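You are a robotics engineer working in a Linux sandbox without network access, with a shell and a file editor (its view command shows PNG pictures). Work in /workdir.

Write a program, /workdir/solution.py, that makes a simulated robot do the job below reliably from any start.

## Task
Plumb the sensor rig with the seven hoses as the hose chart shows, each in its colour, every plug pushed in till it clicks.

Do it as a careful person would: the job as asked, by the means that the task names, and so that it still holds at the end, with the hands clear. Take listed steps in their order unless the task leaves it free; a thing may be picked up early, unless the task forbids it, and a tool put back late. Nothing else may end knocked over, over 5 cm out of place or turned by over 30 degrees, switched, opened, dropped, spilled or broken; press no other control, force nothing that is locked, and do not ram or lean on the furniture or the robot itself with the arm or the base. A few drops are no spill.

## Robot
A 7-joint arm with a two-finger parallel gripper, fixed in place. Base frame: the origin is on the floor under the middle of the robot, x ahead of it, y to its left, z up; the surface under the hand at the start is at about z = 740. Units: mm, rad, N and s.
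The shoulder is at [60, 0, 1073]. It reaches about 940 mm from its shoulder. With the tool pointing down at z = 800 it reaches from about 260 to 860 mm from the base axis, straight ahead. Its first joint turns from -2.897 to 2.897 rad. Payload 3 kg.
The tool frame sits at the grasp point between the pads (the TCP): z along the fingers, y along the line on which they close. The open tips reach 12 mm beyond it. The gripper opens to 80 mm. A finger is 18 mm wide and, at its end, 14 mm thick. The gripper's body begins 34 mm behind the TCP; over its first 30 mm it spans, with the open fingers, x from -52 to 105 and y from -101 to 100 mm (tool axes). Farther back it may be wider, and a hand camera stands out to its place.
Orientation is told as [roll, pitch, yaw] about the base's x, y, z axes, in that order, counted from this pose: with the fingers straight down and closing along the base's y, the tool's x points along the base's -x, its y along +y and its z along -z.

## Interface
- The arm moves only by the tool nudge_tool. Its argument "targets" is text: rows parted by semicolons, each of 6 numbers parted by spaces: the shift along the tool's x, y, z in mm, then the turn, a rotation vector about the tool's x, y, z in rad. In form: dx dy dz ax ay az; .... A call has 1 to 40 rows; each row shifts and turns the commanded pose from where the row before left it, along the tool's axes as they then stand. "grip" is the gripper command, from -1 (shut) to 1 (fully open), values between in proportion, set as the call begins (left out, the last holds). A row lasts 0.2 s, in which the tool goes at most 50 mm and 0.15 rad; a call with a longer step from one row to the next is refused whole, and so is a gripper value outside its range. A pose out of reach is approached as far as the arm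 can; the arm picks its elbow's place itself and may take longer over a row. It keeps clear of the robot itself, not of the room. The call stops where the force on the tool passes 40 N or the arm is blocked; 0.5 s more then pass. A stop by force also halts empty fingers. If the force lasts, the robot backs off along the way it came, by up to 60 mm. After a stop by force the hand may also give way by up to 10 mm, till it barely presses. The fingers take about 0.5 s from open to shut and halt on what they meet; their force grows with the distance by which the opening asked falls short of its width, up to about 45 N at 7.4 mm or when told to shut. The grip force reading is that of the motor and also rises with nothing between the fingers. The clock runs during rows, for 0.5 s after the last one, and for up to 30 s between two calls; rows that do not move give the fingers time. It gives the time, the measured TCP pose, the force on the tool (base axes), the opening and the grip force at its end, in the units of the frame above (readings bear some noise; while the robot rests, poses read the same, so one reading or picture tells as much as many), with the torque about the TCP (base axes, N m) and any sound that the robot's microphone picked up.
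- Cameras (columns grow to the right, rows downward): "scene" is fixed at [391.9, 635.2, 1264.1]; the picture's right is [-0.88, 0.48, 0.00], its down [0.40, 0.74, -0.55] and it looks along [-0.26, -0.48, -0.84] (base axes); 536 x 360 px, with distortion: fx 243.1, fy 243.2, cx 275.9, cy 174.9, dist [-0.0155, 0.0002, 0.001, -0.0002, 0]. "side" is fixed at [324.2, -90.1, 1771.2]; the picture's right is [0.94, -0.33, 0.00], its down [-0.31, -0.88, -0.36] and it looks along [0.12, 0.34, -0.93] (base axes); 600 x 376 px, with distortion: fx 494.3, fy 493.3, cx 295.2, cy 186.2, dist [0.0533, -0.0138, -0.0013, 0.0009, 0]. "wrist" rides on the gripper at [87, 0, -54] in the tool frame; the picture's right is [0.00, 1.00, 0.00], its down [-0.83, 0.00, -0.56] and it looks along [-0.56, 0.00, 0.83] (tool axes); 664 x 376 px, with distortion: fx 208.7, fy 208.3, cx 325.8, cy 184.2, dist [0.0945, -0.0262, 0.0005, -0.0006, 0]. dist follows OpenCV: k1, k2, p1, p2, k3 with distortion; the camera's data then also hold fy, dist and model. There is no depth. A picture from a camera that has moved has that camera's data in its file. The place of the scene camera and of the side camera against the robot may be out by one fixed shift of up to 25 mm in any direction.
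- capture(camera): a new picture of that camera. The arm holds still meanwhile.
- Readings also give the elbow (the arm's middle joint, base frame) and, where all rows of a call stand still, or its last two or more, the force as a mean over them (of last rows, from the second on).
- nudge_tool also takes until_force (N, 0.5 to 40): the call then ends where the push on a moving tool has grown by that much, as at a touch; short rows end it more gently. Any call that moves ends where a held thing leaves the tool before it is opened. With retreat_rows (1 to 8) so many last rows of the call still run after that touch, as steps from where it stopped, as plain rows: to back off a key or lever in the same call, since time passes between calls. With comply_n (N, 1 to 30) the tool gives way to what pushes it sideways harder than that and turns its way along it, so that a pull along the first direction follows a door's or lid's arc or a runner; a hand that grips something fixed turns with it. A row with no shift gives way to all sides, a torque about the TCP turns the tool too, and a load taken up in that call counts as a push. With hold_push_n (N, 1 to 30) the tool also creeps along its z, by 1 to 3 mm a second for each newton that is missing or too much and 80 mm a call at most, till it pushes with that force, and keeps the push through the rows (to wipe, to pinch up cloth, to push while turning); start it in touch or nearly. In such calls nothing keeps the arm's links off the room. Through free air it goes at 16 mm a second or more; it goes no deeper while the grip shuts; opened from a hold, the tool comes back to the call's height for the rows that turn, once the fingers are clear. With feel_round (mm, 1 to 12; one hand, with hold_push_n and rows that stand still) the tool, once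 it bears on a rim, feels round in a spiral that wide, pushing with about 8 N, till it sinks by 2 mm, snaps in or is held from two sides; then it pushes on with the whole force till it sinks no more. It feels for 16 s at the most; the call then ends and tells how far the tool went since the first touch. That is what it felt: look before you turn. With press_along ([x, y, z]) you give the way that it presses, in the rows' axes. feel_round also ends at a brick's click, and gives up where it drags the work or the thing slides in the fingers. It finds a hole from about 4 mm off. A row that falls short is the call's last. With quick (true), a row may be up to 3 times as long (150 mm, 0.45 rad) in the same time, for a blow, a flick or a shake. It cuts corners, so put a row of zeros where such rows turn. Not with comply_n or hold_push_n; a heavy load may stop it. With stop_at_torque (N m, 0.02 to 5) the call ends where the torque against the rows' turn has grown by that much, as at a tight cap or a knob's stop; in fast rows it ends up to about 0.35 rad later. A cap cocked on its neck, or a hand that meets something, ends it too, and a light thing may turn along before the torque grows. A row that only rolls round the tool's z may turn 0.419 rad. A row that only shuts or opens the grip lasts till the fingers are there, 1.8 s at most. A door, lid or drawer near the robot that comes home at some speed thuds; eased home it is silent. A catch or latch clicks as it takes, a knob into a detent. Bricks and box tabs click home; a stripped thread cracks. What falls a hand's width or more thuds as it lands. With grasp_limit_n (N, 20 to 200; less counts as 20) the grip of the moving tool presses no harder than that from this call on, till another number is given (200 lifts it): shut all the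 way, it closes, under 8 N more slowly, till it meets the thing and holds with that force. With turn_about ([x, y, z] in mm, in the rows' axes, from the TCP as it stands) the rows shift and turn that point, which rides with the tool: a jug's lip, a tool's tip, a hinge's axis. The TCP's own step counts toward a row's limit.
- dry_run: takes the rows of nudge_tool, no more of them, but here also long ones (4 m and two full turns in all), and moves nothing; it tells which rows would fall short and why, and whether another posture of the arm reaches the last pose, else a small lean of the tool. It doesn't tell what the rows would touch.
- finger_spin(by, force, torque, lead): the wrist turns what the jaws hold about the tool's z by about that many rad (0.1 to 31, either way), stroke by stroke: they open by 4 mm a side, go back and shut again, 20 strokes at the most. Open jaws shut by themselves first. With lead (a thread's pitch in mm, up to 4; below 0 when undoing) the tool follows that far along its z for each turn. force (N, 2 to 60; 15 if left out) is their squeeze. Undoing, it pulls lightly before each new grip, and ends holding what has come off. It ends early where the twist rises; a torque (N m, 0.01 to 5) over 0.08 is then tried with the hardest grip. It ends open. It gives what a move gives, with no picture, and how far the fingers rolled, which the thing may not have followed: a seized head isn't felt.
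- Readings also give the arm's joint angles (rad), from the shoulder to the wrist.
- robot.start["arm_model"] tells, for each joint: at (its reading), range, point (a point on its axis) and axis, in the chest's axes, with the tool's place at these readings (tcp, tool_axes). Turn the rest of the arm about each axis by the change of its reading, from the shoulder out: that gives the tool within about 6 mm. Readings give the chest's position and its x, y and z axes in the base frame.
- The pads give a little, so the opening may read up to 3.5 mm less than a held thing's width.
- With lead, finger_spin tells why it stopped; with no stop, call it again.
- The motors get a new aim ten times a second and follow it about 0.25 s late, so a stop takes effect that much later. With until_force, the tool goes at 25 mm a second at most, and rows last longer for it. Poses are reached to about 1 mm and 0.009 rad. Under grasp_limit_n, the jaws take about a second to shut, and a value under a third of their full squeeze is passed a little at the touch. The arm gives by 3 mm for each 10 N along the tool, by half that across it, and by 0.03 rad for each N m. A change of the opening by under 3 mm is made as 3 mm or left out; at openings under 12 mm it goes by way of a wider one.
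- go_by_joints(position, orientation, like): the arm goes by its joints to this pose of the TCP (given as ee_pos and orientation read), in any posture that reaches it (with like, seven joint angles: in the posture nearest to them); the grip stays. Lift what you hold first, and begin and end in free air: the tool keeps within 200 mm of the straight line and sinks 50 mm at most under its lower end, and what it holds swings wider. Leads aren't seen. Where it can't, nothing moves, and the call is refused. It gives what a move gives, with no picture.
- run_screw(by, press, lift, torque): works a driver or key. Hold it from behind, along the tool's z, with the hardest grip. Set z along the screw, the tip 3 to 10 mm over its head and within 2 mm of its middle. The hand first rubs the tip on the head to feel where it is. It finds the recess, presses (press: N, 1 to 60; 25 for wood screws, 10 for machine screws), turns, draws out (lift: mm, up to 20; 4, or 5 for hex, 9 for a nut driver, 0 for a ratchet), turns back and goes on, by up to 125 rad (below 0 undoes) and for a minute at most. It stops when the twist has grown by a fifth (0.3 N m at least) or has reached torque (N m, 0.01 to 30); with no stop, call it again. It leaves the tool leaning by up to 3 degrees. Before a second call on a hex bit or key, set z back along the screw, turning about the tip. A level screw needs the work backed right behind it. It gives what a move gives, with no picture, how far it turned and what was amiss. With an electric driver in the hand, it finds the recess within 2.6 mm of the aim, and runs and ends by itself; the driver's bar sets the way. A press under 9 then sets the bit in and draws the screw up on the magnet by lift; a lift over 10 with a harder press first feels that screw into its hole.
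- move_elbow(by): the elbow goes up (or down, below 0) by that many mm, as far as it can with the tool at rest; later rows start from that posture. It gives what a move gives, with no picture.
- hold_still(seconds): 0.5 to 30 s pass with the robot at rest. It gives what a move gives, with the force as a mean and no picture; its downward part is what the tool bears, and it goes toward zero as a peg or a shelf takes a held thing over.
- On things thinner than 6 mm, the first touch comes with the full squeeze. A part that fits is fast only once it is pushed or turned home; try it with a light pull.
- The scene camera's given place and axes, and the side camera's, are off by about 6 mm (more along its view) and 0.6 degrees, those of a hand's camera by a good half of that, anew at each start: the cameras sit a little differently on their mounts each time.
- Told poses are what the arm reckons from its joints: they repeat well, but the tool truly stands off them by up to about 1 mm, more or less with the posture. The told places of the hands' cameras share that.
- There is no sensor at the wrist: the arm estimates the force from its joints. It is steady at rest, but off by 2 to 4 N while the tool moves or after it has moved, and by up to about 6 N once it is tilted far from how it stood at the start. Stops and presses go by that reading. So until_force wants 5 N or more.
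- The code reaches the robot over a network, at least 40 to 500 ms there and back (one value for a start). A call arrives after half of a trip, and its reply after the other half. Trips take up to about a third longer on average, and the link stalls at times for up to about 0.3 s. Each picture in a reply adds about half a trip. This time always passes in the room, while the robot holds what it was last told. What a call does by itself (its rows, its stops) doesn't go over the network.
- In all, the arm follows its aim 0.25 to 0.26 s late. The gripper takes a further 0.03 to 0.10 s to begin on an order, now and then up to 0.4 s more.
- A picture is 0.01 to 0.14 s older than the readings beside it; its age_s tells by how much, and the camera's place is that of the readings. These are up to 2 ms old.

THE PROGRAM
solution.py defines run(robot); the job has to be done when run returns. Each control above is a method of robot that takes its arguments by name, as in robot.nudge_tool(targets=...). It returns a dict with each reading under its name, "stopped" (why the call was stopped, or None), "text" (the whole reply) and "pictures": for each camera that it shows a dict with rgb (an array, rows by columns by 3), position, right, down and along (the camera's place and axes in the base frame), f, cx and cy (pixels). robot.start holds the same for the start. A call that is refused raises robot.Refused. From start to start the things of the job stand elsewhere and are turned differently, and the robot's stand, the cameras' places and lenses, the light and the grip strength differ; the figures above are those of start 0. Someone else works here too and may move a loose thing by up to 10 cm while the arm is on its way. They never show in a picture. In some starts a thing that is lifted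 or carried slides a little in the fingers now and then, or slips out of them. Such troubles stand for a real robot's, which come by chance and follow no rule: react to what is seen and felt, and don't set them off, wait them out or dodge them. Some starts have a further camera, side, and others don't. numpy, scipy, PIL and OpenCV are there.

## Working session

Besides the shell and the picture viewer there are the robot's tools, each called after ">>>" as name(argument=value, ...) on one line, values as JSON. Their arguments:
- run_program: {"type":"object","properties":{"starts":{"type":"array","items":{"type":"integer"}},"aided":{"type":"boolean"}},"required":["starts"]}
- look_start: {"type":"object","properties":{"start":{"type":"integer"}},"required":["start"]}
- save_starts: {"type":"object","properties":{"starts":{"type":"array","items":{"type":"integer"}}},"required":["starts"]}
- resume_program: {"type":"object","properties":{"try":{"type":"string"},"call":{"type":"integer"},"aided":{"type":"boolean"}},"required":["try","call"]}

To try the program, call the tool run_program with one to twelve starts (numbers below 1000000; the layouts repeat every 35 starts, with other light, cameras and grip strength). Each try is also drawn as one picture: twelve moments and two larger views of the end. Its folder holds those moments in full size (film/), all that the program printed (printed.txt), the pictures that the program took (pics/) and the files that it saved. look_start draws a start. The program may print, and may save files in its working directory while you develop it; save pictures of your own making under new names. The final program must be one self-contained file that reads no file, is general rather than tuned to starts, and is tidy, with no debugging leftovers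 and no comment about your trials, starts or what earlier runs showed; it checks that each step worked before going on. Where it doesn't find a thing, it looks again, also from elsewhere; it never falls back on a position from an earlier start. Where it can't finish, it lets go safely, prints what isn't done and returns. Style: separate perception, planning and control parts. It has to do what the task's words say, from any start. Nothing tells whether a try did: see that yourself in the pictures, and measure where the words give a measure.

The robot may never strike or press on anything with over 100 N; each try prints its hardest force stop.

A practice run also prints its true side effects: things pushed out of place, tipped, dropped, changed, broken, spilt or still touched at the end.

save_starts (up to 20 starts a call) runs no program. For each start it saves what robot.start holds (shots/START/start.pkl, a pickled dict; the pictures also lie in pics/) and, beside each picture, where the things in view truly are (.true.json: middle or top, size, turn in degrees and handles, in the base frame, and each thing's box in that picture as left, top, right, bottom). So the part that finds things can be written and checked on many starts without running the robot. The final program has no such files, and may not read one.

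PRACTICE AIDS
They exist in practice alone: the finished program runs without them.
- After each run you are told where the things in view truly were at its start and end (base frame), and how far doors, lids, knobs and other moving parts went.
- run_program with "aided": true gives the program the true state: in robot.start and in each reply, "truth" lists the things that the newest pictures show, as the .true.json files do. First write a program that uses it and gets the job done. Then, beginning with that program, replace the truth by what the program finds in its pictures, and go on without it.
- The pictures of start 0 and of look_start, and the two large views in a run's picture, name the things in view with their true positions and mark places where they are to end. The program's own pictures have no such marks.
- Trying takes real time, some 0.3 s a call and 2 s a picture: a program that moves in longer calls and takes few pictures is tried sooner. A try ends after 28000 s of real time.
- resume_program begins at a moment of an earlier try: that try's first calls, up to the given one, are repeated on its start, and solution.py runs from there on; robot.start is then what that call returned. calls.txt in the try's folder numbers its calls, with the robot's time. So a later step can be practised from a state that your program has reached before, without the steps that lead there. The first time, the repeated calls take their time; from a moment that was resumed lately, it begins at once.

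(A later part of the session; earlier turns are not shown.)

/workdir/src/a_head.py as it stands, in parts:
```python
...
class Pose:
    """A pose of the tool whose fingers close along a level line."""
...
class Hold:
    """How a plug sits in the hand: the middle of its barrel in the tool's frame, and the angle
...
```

>>> run_program(starts=[0,5,12,19,10], aided=true)

```text
start 0: the program ran to its end; ended at 1101 s after 773 calls; force stops 1, the hardest at 40 N; side effects: rig hose red3 b is still touched; rig hose white1 is still touched; picture: runs/016_start0/film.png
truly, at the start (base frame, mm): red hose middle [288.0, 388.0, 751.0]; red hose plug middle [340.0, 309.0, 754.0], turned 45.0 degrees; red hose plug middle [367.0, 336.0, 754.0], turned -135.0 degrees; white hose middle [829.0, -22.0, 751.0]; white hose plug middle [756.0, 37.0, 754.0], turned -140.0 degrees; white hose plug middle [785.0, 61.0, 754.0], turned 39.0 degrees; white hose middle [759.0, -79.0, 751.0]; white hose plug middle [686.0, -20.0, 754.0], turned -140.0 degrees; white hose plug middle [716.0, 4.0, 754.0], turned 39.0 degrees; white hose middle [690.0, -136.0, 751.0]; white hose plug middle [617.0, -77.0, 754.0], turned -140.0 degrees; white hose plug middle [646.0, -53.0, 754.0], turned 39.0 degrees; yellow hose middle [237.0, 336.0, 751.0]; yellow hose plug middle [289.0, 258.0, 754.0], turned -133.0 degrees; yellow hose plug middle [316.0, 285.0, 754.0], turned -134.0 degrees; green hose middle [390.0, 489.0, 751.0]
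truly, at the end (base frame, mm): red hose middle [526.0, 205.0, 861.0]; red hose plug middle [474.0, 274.0, 805.0], turned 148.0 degrees; red hose plug middle [621.0, 130.0, 804.0], turned 180.0 degrees; white hose middle [658.0, 234.0, 810.0]; white hose plug middle [650.0, 206.0, 810.0], turned -172.0 degrees; white hose plug middle [606.0, 249.0, 810.0], turned 115.0 degrees; white hose middle [585.0, 191.0, 811.0]; white hose plug middle [684.0, 173.0, 810.0], turned 152.0 degrees; white hose plug middle [478.0, 225.0, 806.0], turned 101.0 degrees; white hose middle [690.0, -136.0, 751.0]; white hose plug middle [617.0, -77.0, 755.0], turned -142.0 degrees; white hose plug middle [646.0, -53.0, 755.0], turned 40.0 degrees; yellow hose middle [563.0, 161.0, 849.0]; yellow hose plug middle [542.0, 120.0, 795.0], turned -36.0 degrees; yellow hose plug middle [528.0, 221.0, 806.0], turned -49.0 degrees; green hose middle [390.0, 489.0, 751.0]
blue hose 4-A: the plug did not click into port A
blue hose 4-A: the plug did not click into port 4
w
    if r['time_s']>_S['cap']: raise _Cap
                              ^^^^^^^^^^
<run_path>._Cap

seated 124ACFGHV

start 5: the program ran to its end; ended at 1100 s after 792 calls; force stops 1, the hardest at 40 N; side effects: rig plate was pushed out of place; picture: runs/016_start5/film.png
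truly, at the start (base frame, mm): red hose middle [439.0, 204.0, 751.0]; red hose plug middle [413.0, 114.0, 754.0], turned -5.0 degrees; red hose plug middle [451.0, 111.0, 754.0], turned 176.0 degrees; white hose middle [536.0, -476.0, 751.0]; white hose plug middle [517.0, -384.0, 754.0], turned -179.0 degrees; white hose plug middle [555.0, -384.0, 754.0], turned 0.0 degrees; white hose middle [446.0, -476.0, 751.0]; white hose plug middle [427.0, -384.0, 754.0], turned -179.0 degrees; white hose plug middle [465.0, -384.0, 754.0], turned 0.0 degrees; white hose middle [356.0, -476.0, 751.0]; white hose plug middle [337.0, -384.0, 754.0], turned -179.0 degrees; white hose plug middle [375.0, -384.0, 754.0], turned 0.0 degrees; yellow hose middle [367.0, 210.0, 751.0]; yellow hose plug middle [341.0, 120.0, 754.0], turned 177.0 degrees; yellow hose plug middle [379.0, 117.0, 754.0], turned 177.0 degrees; green hose middle [583.0, 192.0, 751.0]
truly, at the end (base frame, mm): red hose middle [428.0, 65.0, 800.0]; red hose plug middle [511.0, 82.0, 806.0], turned 112.0 degrees; red hose plug middle [396.0, 133.0, 761.0], turned -63.0 degrees; white hose middle [476.0, -107.0, 832.0]; white hose plug middle [478.0, -105.0, 810.0], turned 89.0 degrees; white hose plug middle [512.0, -52.0, 810.0], turned 32.0 degrees; white hose middle [455.0, -36.0, 811.0]; white hose plug middle [452.0, -144.0, 811.0], turned 81.0 degrees; white hose plug middle [463.0, 69.0, 806.0], turned 27.0 degrees; white hose middle [356.0, -476.0, 751.0]; white hose plug middle [337.0, -384.0, 755.0], turned 6.0 degrees; white hose plug middle [375.0, -384.0, 755.0], turned 2.0 degrees; yellow hose middle [414.0, -11.0, 821.0]; yellow hose plug middle [373.0, -15.0, 795.0], turned -111.0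 degrees; yellow hose plug middle [473.0, 33.0, 791.0], turned -95.0 degrees; green hose middle [628.0, 255.0, 751.0]
blue hose 4-A: a pose was out of reach
red hose 1-B: the plug did not click into port B
red hose 1-B: a pose was out of reach
red hose 1-B: a pose was out of reach
red hose 1-B: a pose was out of reach
w
    if r['time_s']>_S['cap']: raise _Cap
                              ^^^^^^^^^^
<run_path>._Cap

seated 124ACFGHV

start 12: the program ran to its end; ended at 1102 s after 674 calls; force stops 0; side effects: rig hose green5 a is still touched; rig hose red3 is still touched; picture: runs/016_start12/film.png
truly, at the start (base frame, mm): red hose middle [337.0, 414.0, 751.0]; red hose plug middle [384.0, 332.0, 754.0], turned 42.0 degrees; red hose plug middle [412.0, 358.0, 754.0], turned -138.0 degrees; white hose middle [881.0, 38.0, 751.0]; white hose plug middle [800.0, 85.0, 754.0], turned -131.0 degrees; white hose plug middle [825.0, 113.0, 754.0], turned 48.0 degrees; white hose middle [822.0, -29.0, 751.0]; white hose plug middle [740.0, 18.0, 754.0], turned -131.0 degrees; white hose plug middle [765.0, 46.0, 754.0], turned 48.0 degrees; white hose middle [762.0, -96.0, 751.0]; white hose plug middle [680.0, -49.0, 754.0], turned -131.0 degrees; white hose plug middle [706.0, -21.0, 754.0], turned 48.0 degrees; yellow hose middle [283.0, 365.0, 751.0]; yellow hose plug middle [331.0, 284.0, 754.0], turned -136.0 degrees; yellow hose plug middle [359.0, 310.0, 754.0], turned -137.0 degrees; green hose middle [444.0, 510.0, 751.0]
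truly, at the end (base frame, mm): red hose middle [585.0, 190.0, 840.0]; red hose plug middle [519.0, 271.0, 806.0], turned 149.0 degrees; red hose plug middle [681.0, 131.0, 797.0], turned -163.0 degrees; white hose middle [877.0, 35.0, 751.0]; white hose plug middle [799.0, 86.0, 755.0], turned -136.0 degrees; white hose plug middle [825.0, 113.0, 755.0], turned 42.0 degrees; white hose middle [714.0, 255.0, 833.0]; white hose plug middle [701.0, 217.0, 810.0], turned -168.0 degrees; white hose plug middle [653.0, 257.0, 810.0], turned 120.0 degrees; white hose middle [633.0, 183.0, 825.0]; white hose plug middle [737.0, 186.0, 810.0], turned -173.0 degrees; white hose plug middle [528.0, 222.0, 805.0], turned 68.0 degrees; yellow hose middle [560.0, 135.0, 838.0]; yellow hose plug middle [600.0, 123.0, 797.0], turned -83.0 degrees; yellow hose plug middle [577.0, 221.0, 806.0], turned -37.0 degrees; green hose middle [373.0, 247.0, 792.0]
w
    if r['time_s']>_S['cap']: raise _Cap
                              ^^^^^^^^^^
<run_path>._Cap

seated 124ABCFGHV

start 19: the program ran to its end; ended at 1100 s after 901 calls; force stops 1, the hardest at 40 N; side effects: rig hose red3 a is still touched; rig hose white1 is still touched; rig hose yellow4 is still touched; picture: runs/016_start19/film.png
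truly, at the start (base frame, mm): red hose middle [232.0, 492.0, 751.0]; red hose plug middle [277.0, 409.0, 754.0], turned 40.0 degrees; red hose plug middle [306.0, 434.0, 754.0], turned -139.0 degrees; white hose middle [807.0, 100.0, 751.0]; white hose plug middle [730.0, 153.0, 754.0], turned -135.0 degrees; white hose plug middle [757.0, 180.0, 754.0], turned 44.0 degrees; white hose middle [743.0, 38.0, 751.0]; white hose plug middle [665.0, 91.0, 754.0], turned -135.0 degrees; white hose plug middle [692.0, 117.0, 754.0], turned 44.0 degrees; white hose middle [678.0, -24.0, 751.0]; white hose plug middle [600.0, 29.0, 754.0], turned -135.0 degrees; white hose plug middle [628.0, 55.0, 754.0], turned 44.0 degrees; yellow hose middle [177.0, 445.0, 751.0]; yellow hose plug middle [223.0, 363.0, 754.0], turned -138.0 degrees; yellow hose plug middle [251.0, 387.0, 754.0], turned -138.0 degrees; green hose middle [342.0, 585.0, 751.0]
truly, at the end (base frame, mm): red hose middle [696.0, 147.0, 797.0]; red hose plug middle [651.0, 211.0, 804.0], turned -72.0 degrees; red hose plug middle [626.0, 53.0, 755.0], turned 128.0 degrees; white hose middle [808.0, 100.0, 751.0]; white hose plug middle [730.0, 153.0, 755.0], turned -135.0 degrees; white hose plug middle [758.0, 180.0, 755.0], turned -132.0 degrees; white hose middle [693.0, 308.0, 834.0]; white hose plug middle [683.0, 298.0, 809.0], turned 166.0 degrees; white hose plug middle [643.0, 345.0, 810.0], turned 93.0 degrees; white hose middle [614.0, 303.0, 807.0]; white hose plug middle [715.0, 262.0, 810.0], turned 152.0 degrees; white hose plug middle [514.0, 331.0, 805.0], turned 151.0 degrees; yellow hose middle [591.0, 266.0, 862.0]; yellow hose plug middle [568.0, 222.0, 795.0], turned -44.0 degrees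; yellow hose plug middle [562.0, 324.0, 806.0], turned -20.0 degrees; green hose middle [342.0, 585.0, 751.0]
white hose H-V: a pose was out of reach
white hose H-V: the plug did not click into port V
blue hose 4-A: the blue plug cannot be reached
blue hose 4-A: the blue plug cannot be reached
blue hose 4-A: the blue plug cannot be reached
blue hose 4-A: the blue plug cannot be reached
blue hose 4-A: the blue plug cannot be reached
blue hose 4-A: the blue plug cannot be reached
red hose 1-B: the plug did not click into port B
w
    if r['time_s']>_S['cap']: raise _Cap
                              ^^^^^^^^^^
<run_path>._Cap

seated 2CFGHV

start 10: the program ran to its end; ended at 1101 s after 538 calls; force stops 0; side effects: rig hose white2 b is still touched; picture: runs/016_start10/film.png
truly, at the start (base frame, mm): red hose middle [505.0, 155.0, 751.0]; red hose plug middle [501.0, 61.0, 754.0], turned 9.0 degrees; red hose plug middle [538.0, 67.0, 754.0], turned -170.0 degrees; white hose middle [648.0, -513.0, 751.0]; white hose plug middle [633.0, -420.0, 754.0], turned 178.0 degrees; white hose plug middle [671.0, -422.0, 754.0], turned -3.0 degrees; white hose middle [558.0, -509.0, 751.0]; white hose plug middle [544.0, -416.0, 754.0], turned 178.0 degrees; white hose plug middle [582.0, -418.0, 754.0], turned -3.0 degrees; white hose middle [468.0, -504.0, 751.0]; white hose plug middle [454.0, -411.0, 754.0], turned 178.0 degrees; white hose plug middle [492.0, -413.0, 754.0], turned -3.0 degrees; yellow hose middle [433.0, 142.0, 751.0]; yellow hose plug middle [430.0, 49.0, 754.0], turned -169.0 degrees; yellow hose plug middle [467.0, 55.0, 754.0], turned -169.0 degrees; green hose middle [647.0, 177.0, 751.0]
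truly, at the end (base frame, mm): red hose middle [505.0, 155.0, 751.0]; red hose plug middle [501.0, 61.0, 754.0], turned 9.0 degrees; red hose plug middle [538.0, 67.0, 754.0], turned -170.0 degrees; white hose middle [648.0, -513.0, 751.0]; white hose plug middle [633.0, -420.0, 755.0], turned 177.0 degrees; white hose plug middle [671.0, -422.0, 755.0], turned 1.0 degrees; white hose middle [641.0, -274.0, 836.0]; white hose plug middle [637.0, -269.0, 810.0], turned 123.0 degrees; white hose plug middle [636.0, -208.0, 810.0], turned 70.0 degrees; white hose middle [600.0, -335.0, 809.0]; white hose plug middle [640.0, -317.0, 810.0], turned -20.0 degrees; white hose plug middle [513.0, -424.0, 788.0], turned 109.0 degrees; yellow hose middle [433.0, 142.0, 751.0]; yellow hose plug middle [430.0, 49.0, 754.0], turned -169.0 degrees; yellow hose plug middle [467.0, 55.0, 754.0], turned -169.0 degrees; green hose middle [647.0, 177.0, 751.0]
white hose H-V: the grasp missed the barrel
white hose H-V: the grasp missed the barrel
white hose H-V: the plug did not click into port V
w
    if r['time_s']>_S['cap']: raise _Cap
                              ^^^^^^^^^^
<run_path>._Cap

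seated FGH
```

```bash
cd /workdir; cat > dev/lg.sh <<'EOF'
# lg.sh RUN from to [width]
awk -v a=${2:-0} -v b=${3:-99999} '$1+0>=a && $1+0<=b' /workdir/runs/$1/log.txt | grep -v "^ *[0-9.]*    pic" | sed 's/ -> / /; s/  */ /g; s/\[ /[/g' | cut -c1-${4:-190}
EOF
sh dev/lg.sh 016_start5 0 1100 | grep -v "loose_plugs\|>> lay_out\|>> carry\|>> plug_next" | head -120
```

```text
 70.4 pick Plug([61 -286 14] h89 r0 s0.97)
 80.9 >> insert [G Ins(Pose([109 -138 88] h129 t20))] call 50
 82.9 sight slide -0.2 y -1.0 score 0.65 port 0.91 [0.1 0.1 0. ] pic 15
 88.0 gauge_tip True 0.1 Hold([-3.2 -1. 10. ] 45) ball [-0.2 4.8 2.6] true [-7.3 3.1 18. ] hand [-1.3 0.8 11.5] tilt 25 F [-0.4 -0.6 0.5] 
 120.9 find_hole False 1.0 1.7 -0.5 1.1 0.5 1.5 -0.5 -0.8 -0.7 ball [-1.9 1.3 3.3] true [-9.9 0. 19. ] hand [-2.2 0.3 11.5] tilt 19 F [0.6 -1.4 1.8] 
 123.0 sight slide 0.3 y -0.1 score 0.63 port 0.91 [0.2 -0.1 0. ] pic 16
 127.6 gauge_tip True -0.3 Hold([-3.1 -1.1 10.3] 46) ball [-0.4 -5.6 2.6] true [-7.9 -6.9 19. ] hand [-2.2 0.2 11.4] tilt 20 F [-0.4 0.2 1.1] 
 134.9 find_hole True -0.3 2.0 ball [1.4 0.3 0.6] true [-6.2 -1.8 17. ] hand [-2.4 1. 11.5] tilt 20 F [-1.4 -0.1 2.3] 
 140.4 swing_upright None ball [0.3 -0.1 -0.9] true [0.9 -1.2 17. ] hand [-4.6 -0. 13.1] tilt 1 F [-5.1 0.2 5.4] 
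 145.2 push_home True ball [0.1 0.9 -7.3] true [0.9 -1.2 11. ] hand [-4.6 1. 12.7] tilt 1 F [-1.4 1.8 14. ] 12@26 17@25 18@23 14@21
 165.9 pick Plug([129 -368 14] h288 r0 s1.00)
 174.6 >> insert [F Ins(Pose([109 -75 88] h129 t20))] call 122
 176.5 sight slide -0.8 y -0.7 score 0.62 port 0.92 [0.1 0.1 0. ] pic 21
 181.3 gauge_tip True 0.2 Hold([-3.5 -0.7 9.5] 44) ball [0.6 4.9 2.6] true [-7.2 3.6 18. ] hand [-2.1 0.6 11.1] tilt 25 F [1. -1.8 1.8] 
 188.6 find_hole True 0.6 2.0 ball [1.3 0. 0.6] true [-6.8 -0.7 16. ] hand [-2.5 0. 11.3] tilt 22 F [1. -1.3 2. ] 
 193.6 swing_upright None ball [1.3 0.1 -0.8] true [1. -0.7 18. ] hand [-6. 0.1 11.7] tilt 2 F [-3.7 -1.6 4.9] 
 200.8 push_home True ball [1.1 -1.1 -7.2] true [1.1 -2.1 11. ] hand [-5.7 0.3 12.2] tilt 4 F [-2.4 4.5 23.5] 14@26 18@25 20@24 20@23 21@22 24@20
 224.7 pick Plug([-28 -285 14] h90 r0 s0.90)
 235.7 >> insert [H Ins(Pose([109 -186 88] h129 t20))] call 165
 237.4 sight slide 0.7 y -0.8 score 0.54 port 0.91 [0.8 -0. 0. ] pic 26
 242.6 gauge_tip True 1.2 Hold([-2. -0.9 10.1] 39) ball [2.8 4.4 2.6] true [-7. 3.3 18. ] hand [-1.4 0.3 11.3] tilt 29 F [-0.7 -1.3 2.1] 
 250.2 find_hole True 1.3 2.7 ball [2.2 0.2 -0.1] true [-8. -1. 15.] hand [-1.7 0.4 11.7] tilt 27 F [0.1 -2.7 -0.1] 
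 255.2 swing_upright None ball [1.3 0.2 -1.8] true [1.2 -0.9 17. ] hand [-5.4 0.2 13.2] tilt 1 F [-3.3 1.3 8.4] 
 261.3 push_home True ball [1. 0.2 -7.1] true [1.2 -0.9 12. ] hand [-4.9 0.2 12.6] tilt 0 F [-4.6 0.2 16.4] 15@26 19@25 23@25 23@25 16@22
 282.7 pick Plug([109 -407 14] h282 r0 s1.00)
 291.6 >> insert [V Ins(Pose([1 -2 84] h119 t20))] call 205
 293.7 sight slide -1.6 y -0.6 score 0.59 port 0.91 [-0.1 -0.5 0. ] pic 31
 298.5 gauge_tip True 0.1 Hold([-4.2 -0.6 9. ] 44) ball [-0.2 3.8 2.6] true [-7.4 2.9 18. ] hand [-2.4 0.3 10.6] tilt 29 F [0.4 0.2 -0.3] 
 329.3 find_hole False 1.5 0.0 0.5 0.5 1.3 0.4 -0.1 1.6 0.0 ball [-1.9 -0.8 2.6] true [-9. -1.9 18. ] hand [-2.2 0.6 10.5] tilt 28 F [-0.2 -0.6 0.7] 
 331.4 sight slide -0.2 y -1.1 score 0.55 port 0.92 [-0.6 -0.3 0. ] pic 32
 336.1 gauge_tip True -0.1 Hold([-4.3 -1.7 8.9] 45) ball [-0.9 -5. 2.6] true [-7.5 -7.3 18. ] hand [-2. 0.6 10.3] tilt 29 F [-0.4 -1.3 -0.4] 
 368.4 find_hole False 1.5 0.1 0.3 1.6 0.2 1.3 0.3 0.5 1.8 ball [-2.4 0.6 0.8] true [-9. -1.9 16. ] hand [-2. 0.8 10.6] tilt 28 F [-0.5 -1.4 0.4] 
 370.6 sight slide -0.5 y -0.3 score 0.53 port 0.92 [-0.3 -0.4 0. ] pic 33
 375.5 gauge_tip True 0.1 Hold([-4.6 -2. 8.5] 44) ball [0.5 4.7 2.6] true [-7. 1.6 18. ] hand [-2.9 1.1 10. ] tilt 29 F [0.8 -0.9 1.9] 
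 390.3 find_hole True 0.8 0.3 0.2 2.1 ball [-1.2 1. 0.5] true [-8.5 -1. 16. ] hand [-2.9 -0. 9.9] tilt 27 F [0.6 -0.5 3.5] 
 395.8 swing_upright None ball [-1.3 0.9 -1.8] true [-0.4 -1.1 16. ] hand [-5.2 -0. 10.8] tilt 3 F [-5.9 0.4 7.4] 
 398.3 push_home True ball [-1.1 0.9 -7.3] true [-0.4 -1.1 11. ] hand [-5.6 -0. 10.4] tilt 3 F [-1.4 1.3 13.4] 13@21 13@19
 420.2 pick Plug([34 209 14] h265 r0 s1.00)
 437.4 >> insert [A Ins(Pose([28 -121 74] h79 t20))] call 317
 439.3 insert TROUBLE a pose was out of reach Pose([28 -122 101] h80 t20)
 439.3 plug_next TROUBLE a pose was out of reach Pose([28 -122 101] h80 t20)
 439.3 plan_set_down Plug([61 -319 14] h35 r0 s0.00)
 448.5 set_down None
 466.5 pick Plug([44 -338 14] h86 r0 s0.80)
 466.5 dry no would fall short: row 3, 4 (row 3: joint 7 at its end (1 is at the shoulder); short by 14.0 mm and 0.07 rad; another posture of the arm reaches the last pose)
 477.1 >> insert [A Ins(Pose([29 -120 73] h129 t30))] call 345
 479.3 sight slide -1.2 y -0.9 score 0.72 port 0.88 [0.3 -0.7 0. ] pic 42
 484.0 gauge_tip True 0.1 Hold([-3.1 -0.9 9.3] 34) ball [1.1 4.4 2.6] F [1.9 -1.7 0.4] 
 506.5 find_hole True 1.6 1.2 0.1 1.6 0.9 3.0 ball [2.7 -0.2 -0.4] F [1.3 -1.5 1.6] 
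 512.0 swing_upright None ball [2. -0.1 -2.3] F [-3. -2.9 5.6] 
 516.8 push_home True ball [2.3 0.5 -8.8] F [-1.5 -2.7 18.7] 16@22 20@22 18@19 19@18
 535.5 pick Plug([72 -270 14] h237 r0 s0.96)
 535.5 plan_set_down Plug([26 -319 14] h269 r0 s0.00)
 544.3 set_down None
 563.2 pick Plug([29 -313 14] h241 r0 s0.86)
 571.6 >> insert [4 Ins(Pose([-31 -39 83] h129 t25))] call 414
 574.6 sight slide -7.4 y -0.5 score 0.70 port 0.91 [0.2 -0.6 0. ] pic 50
 579.6 gauge_tip True -1.1 Hold([-8.4 -0.4 5.2] 51) ball [-3.5 4. 2.6] F [-0.4 -1.2 0.1] 
 611.2 find_hole False -0.1 0.2 0.8 0.2 -0.1 0.1 0.2 1.5 0.3 ball [-1. 0.5 2.3] F [1. -2.9 1.6] 
 613.3 sight slide 1.1 y -0.0 score 0.78 port 0.89 [0.8 -0.8 0. ] pic 51
 618.6 gauge_tip True 1.4 Hold([-7.5 -0.5 6.1] 38) ball [5.3 -5.7 2.6] F [0.6 -0.7 2.8] 
 644.3 find_hole True 0.8 0.0 1.4 1.8 1.8 0.1 2.0 ball [1. -0.6 0.6] F [-2.8 0.1 1.3] 
 649.9 swing_upright None ball [2.1 -1.3 -1.3] F [-5.2 1.5 4. ] 
 668.8 push_home True ball [1.4 0.2 -8.4] F [-6.9 3.9 24.2] 15@20 22@19 24@18 24@19 21@19 26@18 24@17 27@18 24@18 26@17 30@16 27@16 25@16 31@15 32@14 24@13
 691.5 pick Plug([-109 222 14] h264 r0 s1.00)
 707.8 >> insert [C Ins(Pose([-30 -121 74] h99 t20))] call 515
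 709.9 sight slide -1.1 y -0.4 score 0.74 port 0.91 [0.2 -0.4 0. ] pic 56
 714.8 gauge_tip True -0.0 Hold([-3.9 -0.4 9.4] 45) ball [0.1 4.6 2.6] true [-6.8 3.2 18. ] hand [-2. 1. 11.1] tilt 26 F [-0.1 -0.4 1.7] 
 718.5 find_hole True 2.0 ball [0.4 -0.7 0.6] true [-6.7 -1.9 16. ] hand [-2.2 0.7 11.1] tilt 24 F [0.4 -0.7 1.4] 
 723.9 swing_upright None ball [-1. -0.4 -0.5] true [-0.5 -1. 17. ] hand [-4.9 0.2 12.4] tilt 4 F [-5.1 0.3 7.3] 
 732.3 push_home True ball [-0.9 -0.7 -6.9] true [1.5 -1.4 11. ] hand [-4.4 0.2 11.6] tilt 1 F [-1.7 1.7 21.5] 18@25 23@24 24@24 25@24 20@24 23@23 22@20
 751.2 pick Plug([-12 -305 14] h232 r0 s0.83)
 759.7 >> insert [2 Ins(Pose([31 -40 84] h59 t20))] call 554
 761.7 sight slide -3.3 y 0.4 score 0.70 port 0.87 [0.1 -0.3 0. ] pic 61
 766.7 gauge_tip True -0.7 Hold([-5.6 0.4 8. ] 49) ball [-1.1 4.4 2.6] true [-6.3 4.7 18. ] hand [-3.1 0.2 10.1] tilt 26 F [-0.1 -0.5 1.9] 
 799.9 find_hole False 0.9 0.1 1.3 0.6 1.3 -0.1 0.0 1.0 1.0 ball [-1.8 -0.3 1.6] true [-6.9 -0.3 17. ] hand [-3.1 0.4 10.1] tilt 24 F [-0.8 0.4 0. ] 
 802.0 sight slide -0.2 y -0.3 score 0.72 port 0.88 [-0.6 -0.2 0. ] pic 62
 806.9 gauge_tip True -0.1 Hold([-5.7 0.1 7.9] 50) ball [-0.2 -5. 2.6] true [-5.3 -5.1 18. ] hand [-3.2 0.3 10. ] tilt 25 F [0.8 0.5 2.4] 
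 810.7 find_hole True 1.9 ball [-1.2 -0.5 0.7] true [-6. 0.2 17. ] hand [-3.5 -0.6 9.2] tilt 22 F [-2.5 0.5 2.9] 
 815.8 swing_upright None ball [-1.8 -0.3 -0.3] true [-1.1 -0.4 17. ] hand [-5.5 0.3 10.3] tilt 6 F [-6.5 0.4 7.2] 
 820.6 push_home True ball [-0.9 0.1 -5.6] true [-0.2 0.1 11. ] hand [-5.5 0.2 11. ] tilt 5 F [-2.3 2.6 18.5] 15@23 19@23 18@20 18@19
 842.9 pick Plug([-37 215 14] h265 r0 s1.00)
 854.4 >> insert [1 Ins(Pose([31 39 84] h319 t20))] call 625
 856.3 sight slide -2.1 y 1.1 score 0.80 port 0.91 [0.1 0.2 0. ] pic 67
 861.4 gauge_tip True 0.2 Hold([-4.5 1.1 8.6] 44) ball [-0.2 5.2 2.6] true [-7.5 6.6 18. ] hand [-2.7 -0.4 10.1] tilt 25 F [-0.2 -0.1 3.7] 
 865.6 find_hole True 2.5 ball [-0.2 0.1 0.1] true [-7.3 1.6 16. ] hand [-2.6 -0.4 9.6] tilt 24 F [0.7 -1.4 2.5] 
 871.0 swing_upright None ball [-0.9 0. -1.6] true [-0.9 1.7 17. ] hand [-6.1 -0.6 10.6] tilt 1 F [-4.6 -3.3 8. ] 
 875.9 push_home True ball [-0. 0.8 -7.8] true [-0.1 2.4 10. ] hand [-6. -0.5 11.4] tilt 1 F [-5.8 -4.6 18. ] 19@23 19@22 18@21 18@19
 897.9 pick Plug([-41 181 14] h66 r0 s0.95)
 907.4 >> insert [B Ins(Pose([28 -174 74] h269 t20))] call 661
 909.3 sight slide 11.2 y 0.4 score 0.61 port 0.81 [-0. 0.5 0. ] pic 72
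 914.4 gauge_tip True 0.3 Hold([5. 0.4 17.9] 44) ball [0.6 5.4 2.5] true [-7.3 6.6 19. ] hand [5.8 -0.8 18.6] tilt 18 F [-1.4 -0.1 3.1] 
 918.3 find_hole True 1.9 ball [0.2 0.2 0.7] true [-8.3 0.6 17. ] hand [5.4 -0. 18.9] tilt 18 F [0. -0.9 2.6] 
 923.8 swing_upright None ball [1.1 0.7 -2.2] true [1.7 1.6 17. ] hand [1. -0.5 20.9] tilt 9 F [-1.6 0.7 4.1] 
 943.7 push_home False ball [3.8 1.2 -6.3] true [1.7 1.6 15. ] hand [-0.9 0.1 19.2] tilt 11 F [3.1 -4.1 29.6] 18@36 21@36 22@36 21@36 26@36 25@35 26@34 25@35 25@35 28@35 28@33 29@34 25@34 29
 946.0 sight slide -0.6 y -0.2 score 0.57 port 0.91 [-0.4 0.2 0. ] pic 73
 964.6 gauge_tip True - - 3.1 Hold([2.5 -0.1 13.8] 42) ball [4.5 -4.1 2.6] true [-8.3 -3.4 16. ] hand [0.3 -0.8 18.6] tilt 8 F [-0.1 -0.5 4.2] 
 969.0 find_hole True 2.7 ball [0.9 -0.4 -0.1] true [-12.3 0.6 13. ] hand [0.1 -1.1 19. ] tilt 8 F [-0.4 -1.4 3.1] 
 974.4 swing_upright None ball [0.8 -0.3 -5.5] true [-2.3 -0.4 13. ] hand [-4.9 -0.1 18.9] tilt 36 F [-3.1 -1.6 3.8] 
 981.6 push_home False ball [1.1 -0.8 -16.7] true [-6.3 -0.4 7. ] hand [-10.9 -0.6 15.6] tilt 68 F [-0.7 -0.1 11.5] 11@27 17@27 18@26 22@25 21@25 12@18
 983.9 sight slide -9.8 y -0.0 score 0.56 port 0.91 [0. 0.5 0. ] pic 74
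1001.6 gauge_tip True - - -4.6 Hold([-6. -0.1 9.2] 75) ball [-10.4 6.6 2.5] true [-15.3 7.6 18. ] hand [-10.8 -1. 15. ] tilt 68 F [1.1 -1.1 5.2] 
1005.9 find_hole True - ball [0.1 0.5 -1.7] true [-4.3 0.6 14. ] hand [-10.5 -0.1 14.7] tilt 68 F [1. -0.8 3.9] 
1010.9 swing_upright None ball [0. 0.6 -2.5] true [-7.3 0.6 13. ] hand [-10.8 -0. 15.1] tilt 68 F [0.9 -1. 3. ] 
1015.7 push_home False ball [0.5 1.5 -12.5] true [-7.3 1.6 6. ] hand [-12.3 -0.1 12.5] tilt 82 F [3.4 -2. 13.8] 3@18 10@17 12@16 14@14
1017.1 insert TROUBLE the plug did not click into port B Pose([29 -183 73] h269 t20)
1017.1 plug_next TROUBLE the plug did not click into port B Pose([29 -183 73] h269 t20)
1017.1 plan_set_down Plug([-35 227 14] h109 r0 s0.00)
1023.9 #742 Pose([-35 223 88] h110 t-69) F [-0.9, -3.0, 9.2] 11.6 pop, pop, thud stopped in row 28: the force on the tool passed its limit at 40 N (the readings are from after the stop); the
1023.9 set_down TROUBLE stopped in row 28: the force on the tool passed its limit at 40 N (the readings are from after the stop); the commanded pose is now the measured one Pose([-35 223 88]
1030.4 unfold None
1046.0 pick TROUBLE a pose was out of reach Pose([-60 232 46] h13 t-45)
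1046.0 plug_next TROUBLE a pose was out of reach Pose([-60 232 46] h13 t-45)
1057.0 unfold None
1069.7 pick TROUBLE a pose was out of reach Pose([-64 232 62] h11 t-45)
1069.7 plug_next TROUBLE a pose was out of reach Pose([-64 232 62] h11 t-45)
1090.5 pick TROUBLE a pose was out of reach Pose([-63 234 59] h11 t-45)
1090.5 plug_next TROUBLE a pose was out of reach Pose([-63 234 59] h11 t-45)
 File "solution.py", line 1352, in run
 try: _run(_R(robot))
```

View /workdir/runs/016_start5/film.png

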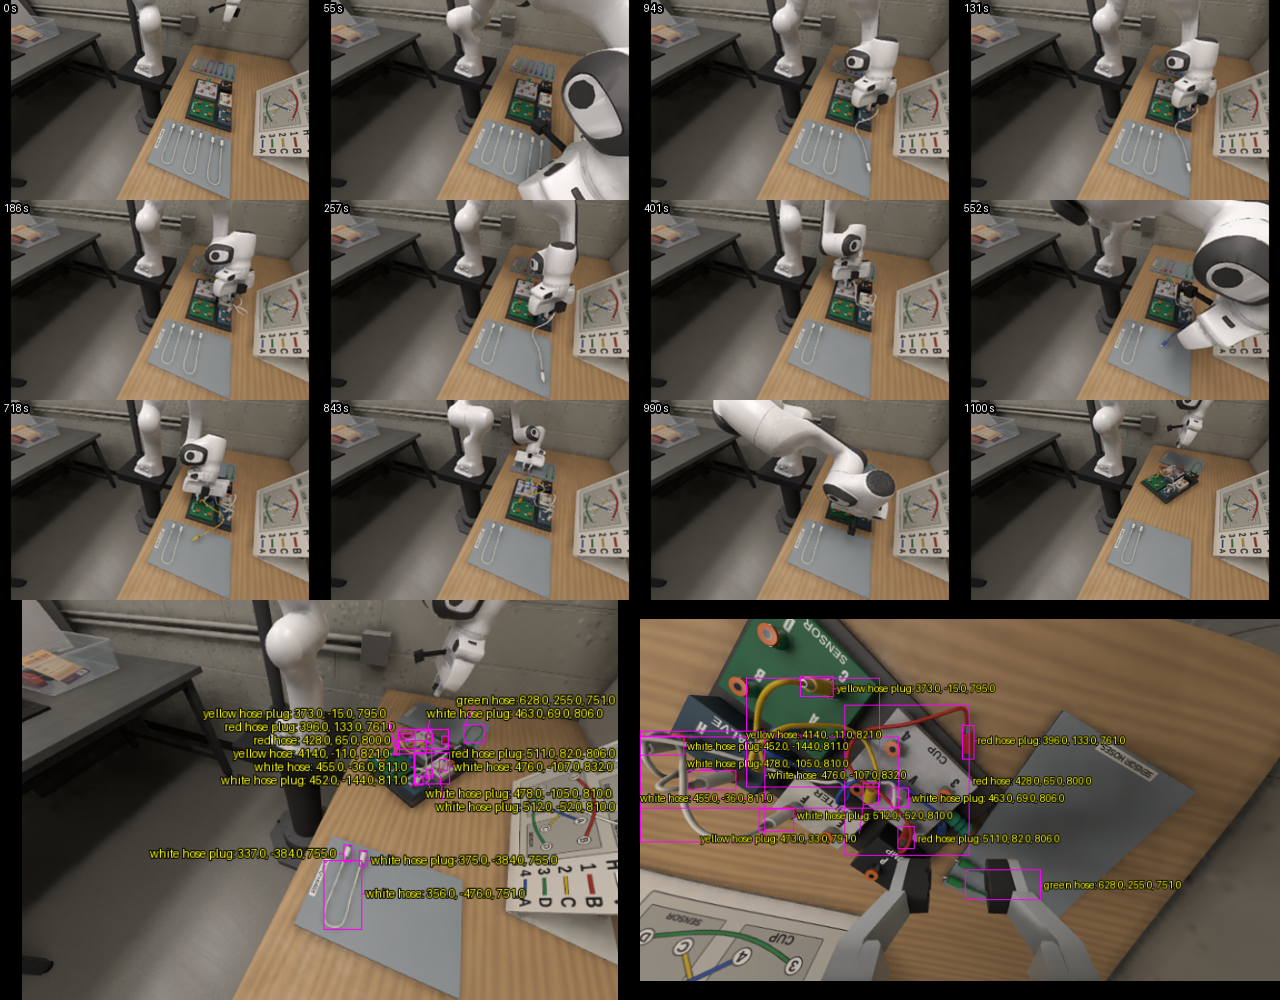

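```bash
cd /workdir; cat > dev/sm.sh <<'EOF'
# sm.sh RUN from to : short summary
sh /workdir/dev/lg.sh $1 ${2:-0} ${3:-99999} 400 | grep -v "loose_plugs\|>> lay_out\|>> carry\|>> plug_next\|plug_next TROUBLE\|swing_upright\|dry no" | sed 's/ ball \[[^]]*\]//; s/ true \[[^]]*\] hand \[[^]]*\]//; s/ F \[[^]]*\] *$//; s/push_home True.*tilt \([0-9]*\).*/CLICK t\1/; s/push_home True.*/CLICK/; s/Ins(Pose(\[[^]]*\]//; s/gauge_tip True/g/; s/find_hole/f/; s/Hold(\[[^]]*\]//; s/score //; s/ port \([0-9.]*\) \[[^]]*\]/ p\1/; s/\(stopped in row [0-9]*: .\{30\}\).*/\1/' | cut -c1-130 | awk '{ if ($2=="g"||$2=="f"||$2=="CLICK"||$2=="sight") {$1=""; printf " |%s",$0} else printf "\n%s",$0 } END {print ""}'
EOF
sh dev/sm.sh 016_start0 | cut -c1-330; sh dev/sm.sh 016_start12 | cut -c1-330
```

```text
 68.7 pick Plug([65 -331 14] h85 r0 s0.63)
 79.3 >> insert [G  h155 t35))] call 50 | sight slide 0.4 y -0.1 0.62 p0.75 pic 15 | g -0.8 39) tilt 26 | f True 2.3 tilt 24 | CLICK t4
 114.8 #78 Pose([101 -133 77] h154 t40) F [-0.6, -3.0, 12.9] 11.8 
 135.1 pick Plug([125 -366 14] h281 r0 s1.00)
 143.6 >> insert [F  h125 t20))] call 97 | sight slide -0.8 y -1.7 0.61 p0.90 pic 20 | g -0.6 48) tilt 26 | f True 1.3 1.5 1.1 1.7 0.7 2.3 tilt 23 | CLICK t5
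 206.3 pick Plug([-25 -322 14] h85 r0 s0.48)
 218.0 >> insert [H  h125 t25))] call 151 | sight slide -0.3 y -0.6 0.59 p0.90 pic 25 | g -0.7 44) tilt 26 | f False 1.2 1.5 -0.7 -0.3 -0.3 0.8 0.4 -0.9 -0.7 tilt 18 | sight slide -0.5 y 0.3 0.62 p0.91 pic 26 | g -1.4 53) tilt 18 | f True - tilt 15 | CLICK t4
 294.1 #213 Pose([104 -178 78] h124 t26) F [-1.2, -5.1, 11.1] 12.0 
 312.8 pick Plug([59 -410 14] h264 r0 s1.00)
 321.5 >> insert [V  h115 t20))] call 232 | sight slide -0.3 y -0.8 0.63 p0.92 pic 31 | g -0.2 46) tilt 25 | f True 1.0 2.2 tilt 24 | CLICK t4
 370.0 pick Plug([32 157 14] h270 r0 s0.99)
 387.3 >> insert [A  h75 t20))] call 275 | sight slide -2.1 y -1.2 0.86 p0.84 pic 36 | g -0.7 49) | f False 1.0 1.6 -0.2 1.6 0.7 1.5 0.8 0.2 0.2 | sight slide -0.2 y 0.9 0.77 p0.39 pic 37 | g 0.4 47) | f False 1.0 0.1 0.5 -0.1 1.4 -0.2 0.3 -0.2 -0.1 | sight slide -0.7 y -0.7 0.79 p0.40 pic 38 | g -0.5 50) | f False 1.4 -0.2 1.3 
 511.1 insert TROUBLE the plug did not click into port A Pose([28 -120 90] h75 t20)
 511.1 plan_set_down Plug([52 -379 14] h345 r0 s0.00)
 524.3 set_down None
 550.0 pick Plug([43 -378 14] h321 r0 s0.73)
 568.0 >> insert [A  h75 t20))] call 402 | sight slide 0.2 y 0.3 0.68 p0.45 pic 43 | g -1.2 51) | f True 2.1 | CLICK
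 653.6 pick Plug([43 -269 6] h11 r0 s0.98)
 660.5 >> insert [4  h125 t20))] call 455 | sight slide 2.6 y -1.3 0.68 p0.88 pic 52 | g - 2.9 50) | f True 0.0 0.0 -
 709.1 push_home False F [7.6 10. 28.2] 6@24 14@23 24@23 25@24 22@24 23@23 28@22 27@22 25@23 30@22 29@20 21@20 23@20 28@18 | sight slide -8.7 y 1.1 0.50 p0.91 pic 53
 731.2 gauge_tip False - - -  70) | sight slide 8.7 y -1.1 0.53 p0.88 pic 54
 753.2 gauge_tip False - - -  70)
 754.5 insert TROUBLE the plug did not click into port 4 Pose([-35 -42 118] h125 t20)
 754.5 plan_set_down Plug([49 -338 14] h275 r0 s0.00)
 761.0 #523 Pose([48 -329 57] h275 t-67) F [-0.9, -4.4, -0.1] 12.0 stopped in row 27: the force on the tool passed i
 761.0 set_down TROUBLE stopped in row 27: the force on the tool passed i
 766.4 unfold None
 779.9 pick Plug([20 -312 14] h194 r0 s1.00)
 786.2 >> insert [4  h125 t30))] call 543 | sight slide -1.5 y -1.5 0.75 p0.87 pic 59 | g -0.8 42) | f True 0.7 0.6 2.6 | CLICK
 838.0 pick Plug([-112 157 14] h270 r0 s1.00)
 854.3 >> insert [C  h105 t20))] call 590 | sight slide -0.7 y -1.0 0.80 p0.92 pic 64 | g -0.2 46) tilt 25 | f True 1.4 1.1 -0.4 1.3 1.0 2.8 tilt 23 | CLICK t1
 913.9 pick Plug([36 -334 14] h261 r0 s0.80)
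 923.2 >> insert [2  h55 t20))] call 642 | sight slide -3.3 y -0.2 0.76 p0.86 pic 69 | g -1.6 55) tilt 26 | f False 1.7 0.4 1.3 1.7 0.7 0.4 0.5 0.7 1.2 tilt 24 | sight slide 0.2 y -0.6 0.74 p0.86 pic 70 | g 0.3 53) tilt 24 | f True 1.1 1.4 -0.5 0.0 0.4 1.9 tilt 18 | CLICK t3
1032.0 pick Plug([-39 157 14] h270 r0 s1.00)
1043.1 >> insert [1  h275 t20))] call 732 | sight slide -0.9 y 0.5 0.76 p0.90 pic 75 | g -0.4 47) tilt 26 | f True 2.7 tilt 25 | CLICK t1
1084.1 pick Plug([-43 230 14] h80 r0 s0.99)
1093.6 >> insert [B  h265 t20))] call 767 | sight slide -0.1 y 0.6 0.87 p0.88 pic 80
1100.9 Traceback (most recent call last):
 File "solution.py", line 1352, in run
 try: _run(_R(robot))
 ~~~~^^^^^^^^^^^
 File "solution.py", line 1256, in run
 plumber.plumb(colour, ports)
 ~~~~~~~~~~~~~^^^^^^^^^^^^^^^
 File "solution.py", line 1245, in plumb
 self.plug_next(colour, ports)
 ~~~~~~~~~~~~~~^^^^^^^^^^^^^^^
 File "solution.py", line 1288, in w
 try: r=fn(*a,**k)
 ~~^^^^^^^^
 File "solution.py", line 1221, in plug_next
 self.insert(empty[0], insertion)
 ~~~~~~~~~~~^^^^^^^^^^^^^^^^^^^^^
 File "solution.py", line 1288, in w
 try: r=fn(*a,**k)
 ~~^^^^^^^^
 File "solution.py", line 1188, in insert
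 if self.gauge_tip(port, camera, facing, side) and self.f(port, facing):
 ~~~~~~~~~~~~~~^^^^^^^^^^^^^^^^^^^^^^^^^^^^
 File "solution.py", line 1320, in w
 try: r=fn(s,*a)
 ~~^^^^^^
 File "solution.py", line 1143, in gauge_tip
 depth = self.touch(guess, port + side * 4.8 * level(facing[0] + np.pi / 2), facing, 8, 5)
 File "solution.py", line 1314, in _tc
 r=_touch(s,*a); _S['t'].append('-' if r is None else '%.1f'%r); return r
 File "solution.py", line 1133, in touch
 if arm.feel(pose.shifted(UP * -below), speed=5, force=6):
 ~~~~~~~~^^^^^^^^^^^^^^^^^^^^^^^^^^^^^^^^^^^^^^^^^^^^^
 File "solution.py", line 838, in feel
 return not self._send(self._rows(poses, speed * 0.2, 0.05), poses[-1].position, until_force=force, **options)
 ~~~~~~~~~~^^^^^^^^^^^^^^^^^^^^^^^^^^^^^^^^^^^^^^^^^^^^^^^^^^^^^^^^^^^^^^^^^^^^^^^^^^^^^^^^^^^^^^^^
 File "solution.py", line 823, in _send
 self.reading = self.robot.nudge_tool(targets=self._text(rows[first:first + 40]), **options)
 ~~~~~~~~~~~~~~~~~~~~~^^^^^^^^^^^^^^^^^^^^^^^^^^^^^^^^^^^^^^^^^^^^^^^^^^^^^^^
 File "solution.py", line 1342, in w
 if r['time_s']>_S['cap']: raise _Cap
 ^^^^^^^^^^
<run_path>._Cap


 82.2 pick Plug([-18 -297 14] h87 r0 s1.00)
 95.1 >> insert [G  h150 t35))] call 50 | sight slide 0.7 y 0.9 0.57 p0.79 pic 15 | g -0.1 31) tilt 26 | f True 1.7 1.0 -0.6 0.5 1.0 1.8 tilt 22 | CLICK t3
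 154.2 #89 Pose([97 -130 79] h150 t40) F [3.2, 1.7, 11.5] 11.5 
 178.3 pick Plug([54 -348 14] h262 r0 s1.00)
 187.0 >> insert [F  h130 t20))] call 108 | sight slide 0.0 y 0.4 0.64 p0.89 pic 20 | g -0.6 48) tilt 29 | f True 1.2 2.1 tilt 28 | CLICK t4
 248.1 pick Plug([-108 -295 14] h86 r0 s0.99)
 261.9 >> insert [H  h130 t30))] call 152 | sight slide 0.3 y 1.0 0.53 p0.89 pic 25 | g -0.2 36) tilt 25 | f False -0.2 1.6 0.3 0.5 0.5 1.4 1.3 0.3 0.3 tilt 26 | sight slide -0.1 y -0.6 0.53 p0.90 pic 26 | g 0.2 35) tilt 26 | f True 1.5 2.6 tilt 24 | CLICK t4
 372.9 pick Plug([-39 -333 14] h210 r0 s0.99)
 380.8 >> insert [V  h120 t20))] call 228 | sight slide 0.1 y 0.6 0.53 p0.90 pic 31 | g -0.1 45) tilt 26 | f True 1.3 1.0 -0.5 1.2 1.4 1.8 tilt 20 | CLICK t0
 461.4 pick Plug([99 167 14] h261 r0 s1.00)
 481.0 >> insert [A  h80 t20))] call 287 | sight slide -0.5 y 0.6 0.81 p0.92 pic 36 | g -0.2 46) | f True 1.3 0.3 1.6 2.6 | CLICK
 548.6 pick Plug([-74 -315 14] h268 r0 s0.90)
 556.9 >> insert [4  h130 t20))] call 333 | sight slide -0.6 y 1.3 0.80 p0.90 pic 41 | g -0.4 47) | f True 2.8 | CLICK
 613.1 pick Plug([-81 191 14] h262 r0 s1.00)
 632.1 >> insert [C  h50 t20))] call 375 | sight slide -0.2 y 0.8 0.60 p0.91 pic 46 | g 0.4 43) tilt 25 | f True 2.3 tilt 24 | CLICK t2
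 680.8 pick Plug([-120 -300 14] h211 r0 s0.91)
 690.0 >> insert [2  h60 t20))] call 411 | sight slide 0.9 y 0.7 0.65 p0.91 pic 51 | g 0.1 44) tilt 25 | f True 2.3 tilt 24 | CLICK t1
 748.5 pick Plug([-10 182 14] h262 r0 s0.99)
 760.9 >> insert [1  h270 t20))] call 454 | sight slide -1.0 y 0.0 0.80 p0.53 pic 56 | g -0.2 46) tilt 26 | f False 0.3 0.0 1.0 -0.3 1.7 -0.1 0.0 1.6 0.3 tilt 27 | sight slide 0.0 y -0.2 0.81 p0.90 pic 57 | g 0.3 44) tilt 27 | f True 1.1 2.1 tilt 24 | CLICK t5
 865.7 pick Plug([-35 241 14] h82 r0 s0.94)
 876.0 >> insert [B  h270 t20))] call 528 | sight slide -2.8 y 0.1 0.86 p0.88 pic 62 | g -4.5 70) tilt 25 | f True - tilt 25
 918.9 push_home False tilt 29 F [1.8 -1.1 28.6] 9@24 10@22 14@21 21@21 23@21 25@20 24@20 24@20 27@21 25@20 29@20 28@20 28@20 29@2 | sight slide -3.3 y -0.5 0.75 p0.90 pic 63 | g - - -1.8 59) tilt 25 | f False 0.0 0.1 0.1 0.2 0.2 0.2 0.3 0.2 0.2 tilt 26 | sight slide 1.6 y 0.6 0.82 p0.89 pic 64 | g 1.7 49) tilt 26 | f True 0.7 0
1063.0 pick Plug([134 163 14] h262 r0 s0.93)
1075.4 >> insert [3  h280 t20))] call 656 | sight slide -1.3 y -0.2 0.83 p0.90 pic 69 | g 0.2 44)
1102.3 Traceback (most recent call last):
 File "solution.py", line 1352, in run
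 try: _run(_R(robot))
 ~~~~^^^^^^^^^^^
 File "solution.py", line 1256, in run
 plumber.plumb(colour, ports)
 ~~~~~~~~~~~~~^^^^^^^^^^^^^^^
 File "solution.py", line 1245, in plumb
 self.plug_next(colour, ports)
 ~~~~~~~~~~~~~~^^^^^^^^^^^^^^^
 File "solution.py", line 1288, in w
 try: r=fn(*a,**k)
 ~~^^^^^^^^
 File "solution.py", line 1217, in plug_next
 self.insert(name, insertion)
 ~~~~~~~~~~~^^^^^^^^^^^^^^^^^
 File "solution.py", line 1288, in w
 try: r=fn(*a,**k)
 ~~^^^^^^^^
 File "solution.py", line 1188, in insert
 if self.gauge_tip(port, camera, facing, side) and self.f(port, facing):
 ~~~~~~~~~~~~~~^^^^^^^^^^^^^^
 File "solution.py", line 1320, in w
 try: r=fn(s,*a)
 ~~^^^^^^
 File "solution.py", line 1154, in f
 depth = self.touch(self.holding, point, facing, 2.5, 5)
 File "solution.py", line 1314, in _tc
 r=_touch(s,*a); _S['t'].append('-' if r is None else '%.1f'%r); return r
 File "solution.py", line 1133, in touch
 if arm.feel(pose.shifted(UP * -below), speed=5, force=6):
 ~~~~~~~~^^^^^^^^^^^^^^^^^^^^^^^^^^^^^^^^^^^^^^^^^^^^^
 File "solution.py", line 838, in feel
 return not self._send(self._rows(poses, speed * 0.2, 0.05), poses[-1].position, until_force=force, **options)
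 ~~~~~~~~~~^^^^^^^^^^^^^^^^^^^^^^^^^^^^^^^^^^^^^^^^^^^^^^^^^^^^^^^^^^^^^^^^^^^^^^^^^^^^^^^^^^^^^^^^
 File "solution.py", line 823, in _send
 self.reading = self.robot.nudge_tool(targets=self._text(rows[first:first + 40]), **options)
 ~~~~~~~~~~~~~~~~~~~~~^^^^^^^^^^^^^^^^^^^^^^^^^^^^^^^^^^^^^^^^^^^^^^^^^^^^^^^
 File "solution.py", line 1342, in w
 if r['time_s']>_S['cap']: raise _Cap
 ^^^^^^^^^^
<run_path>._Cap
```

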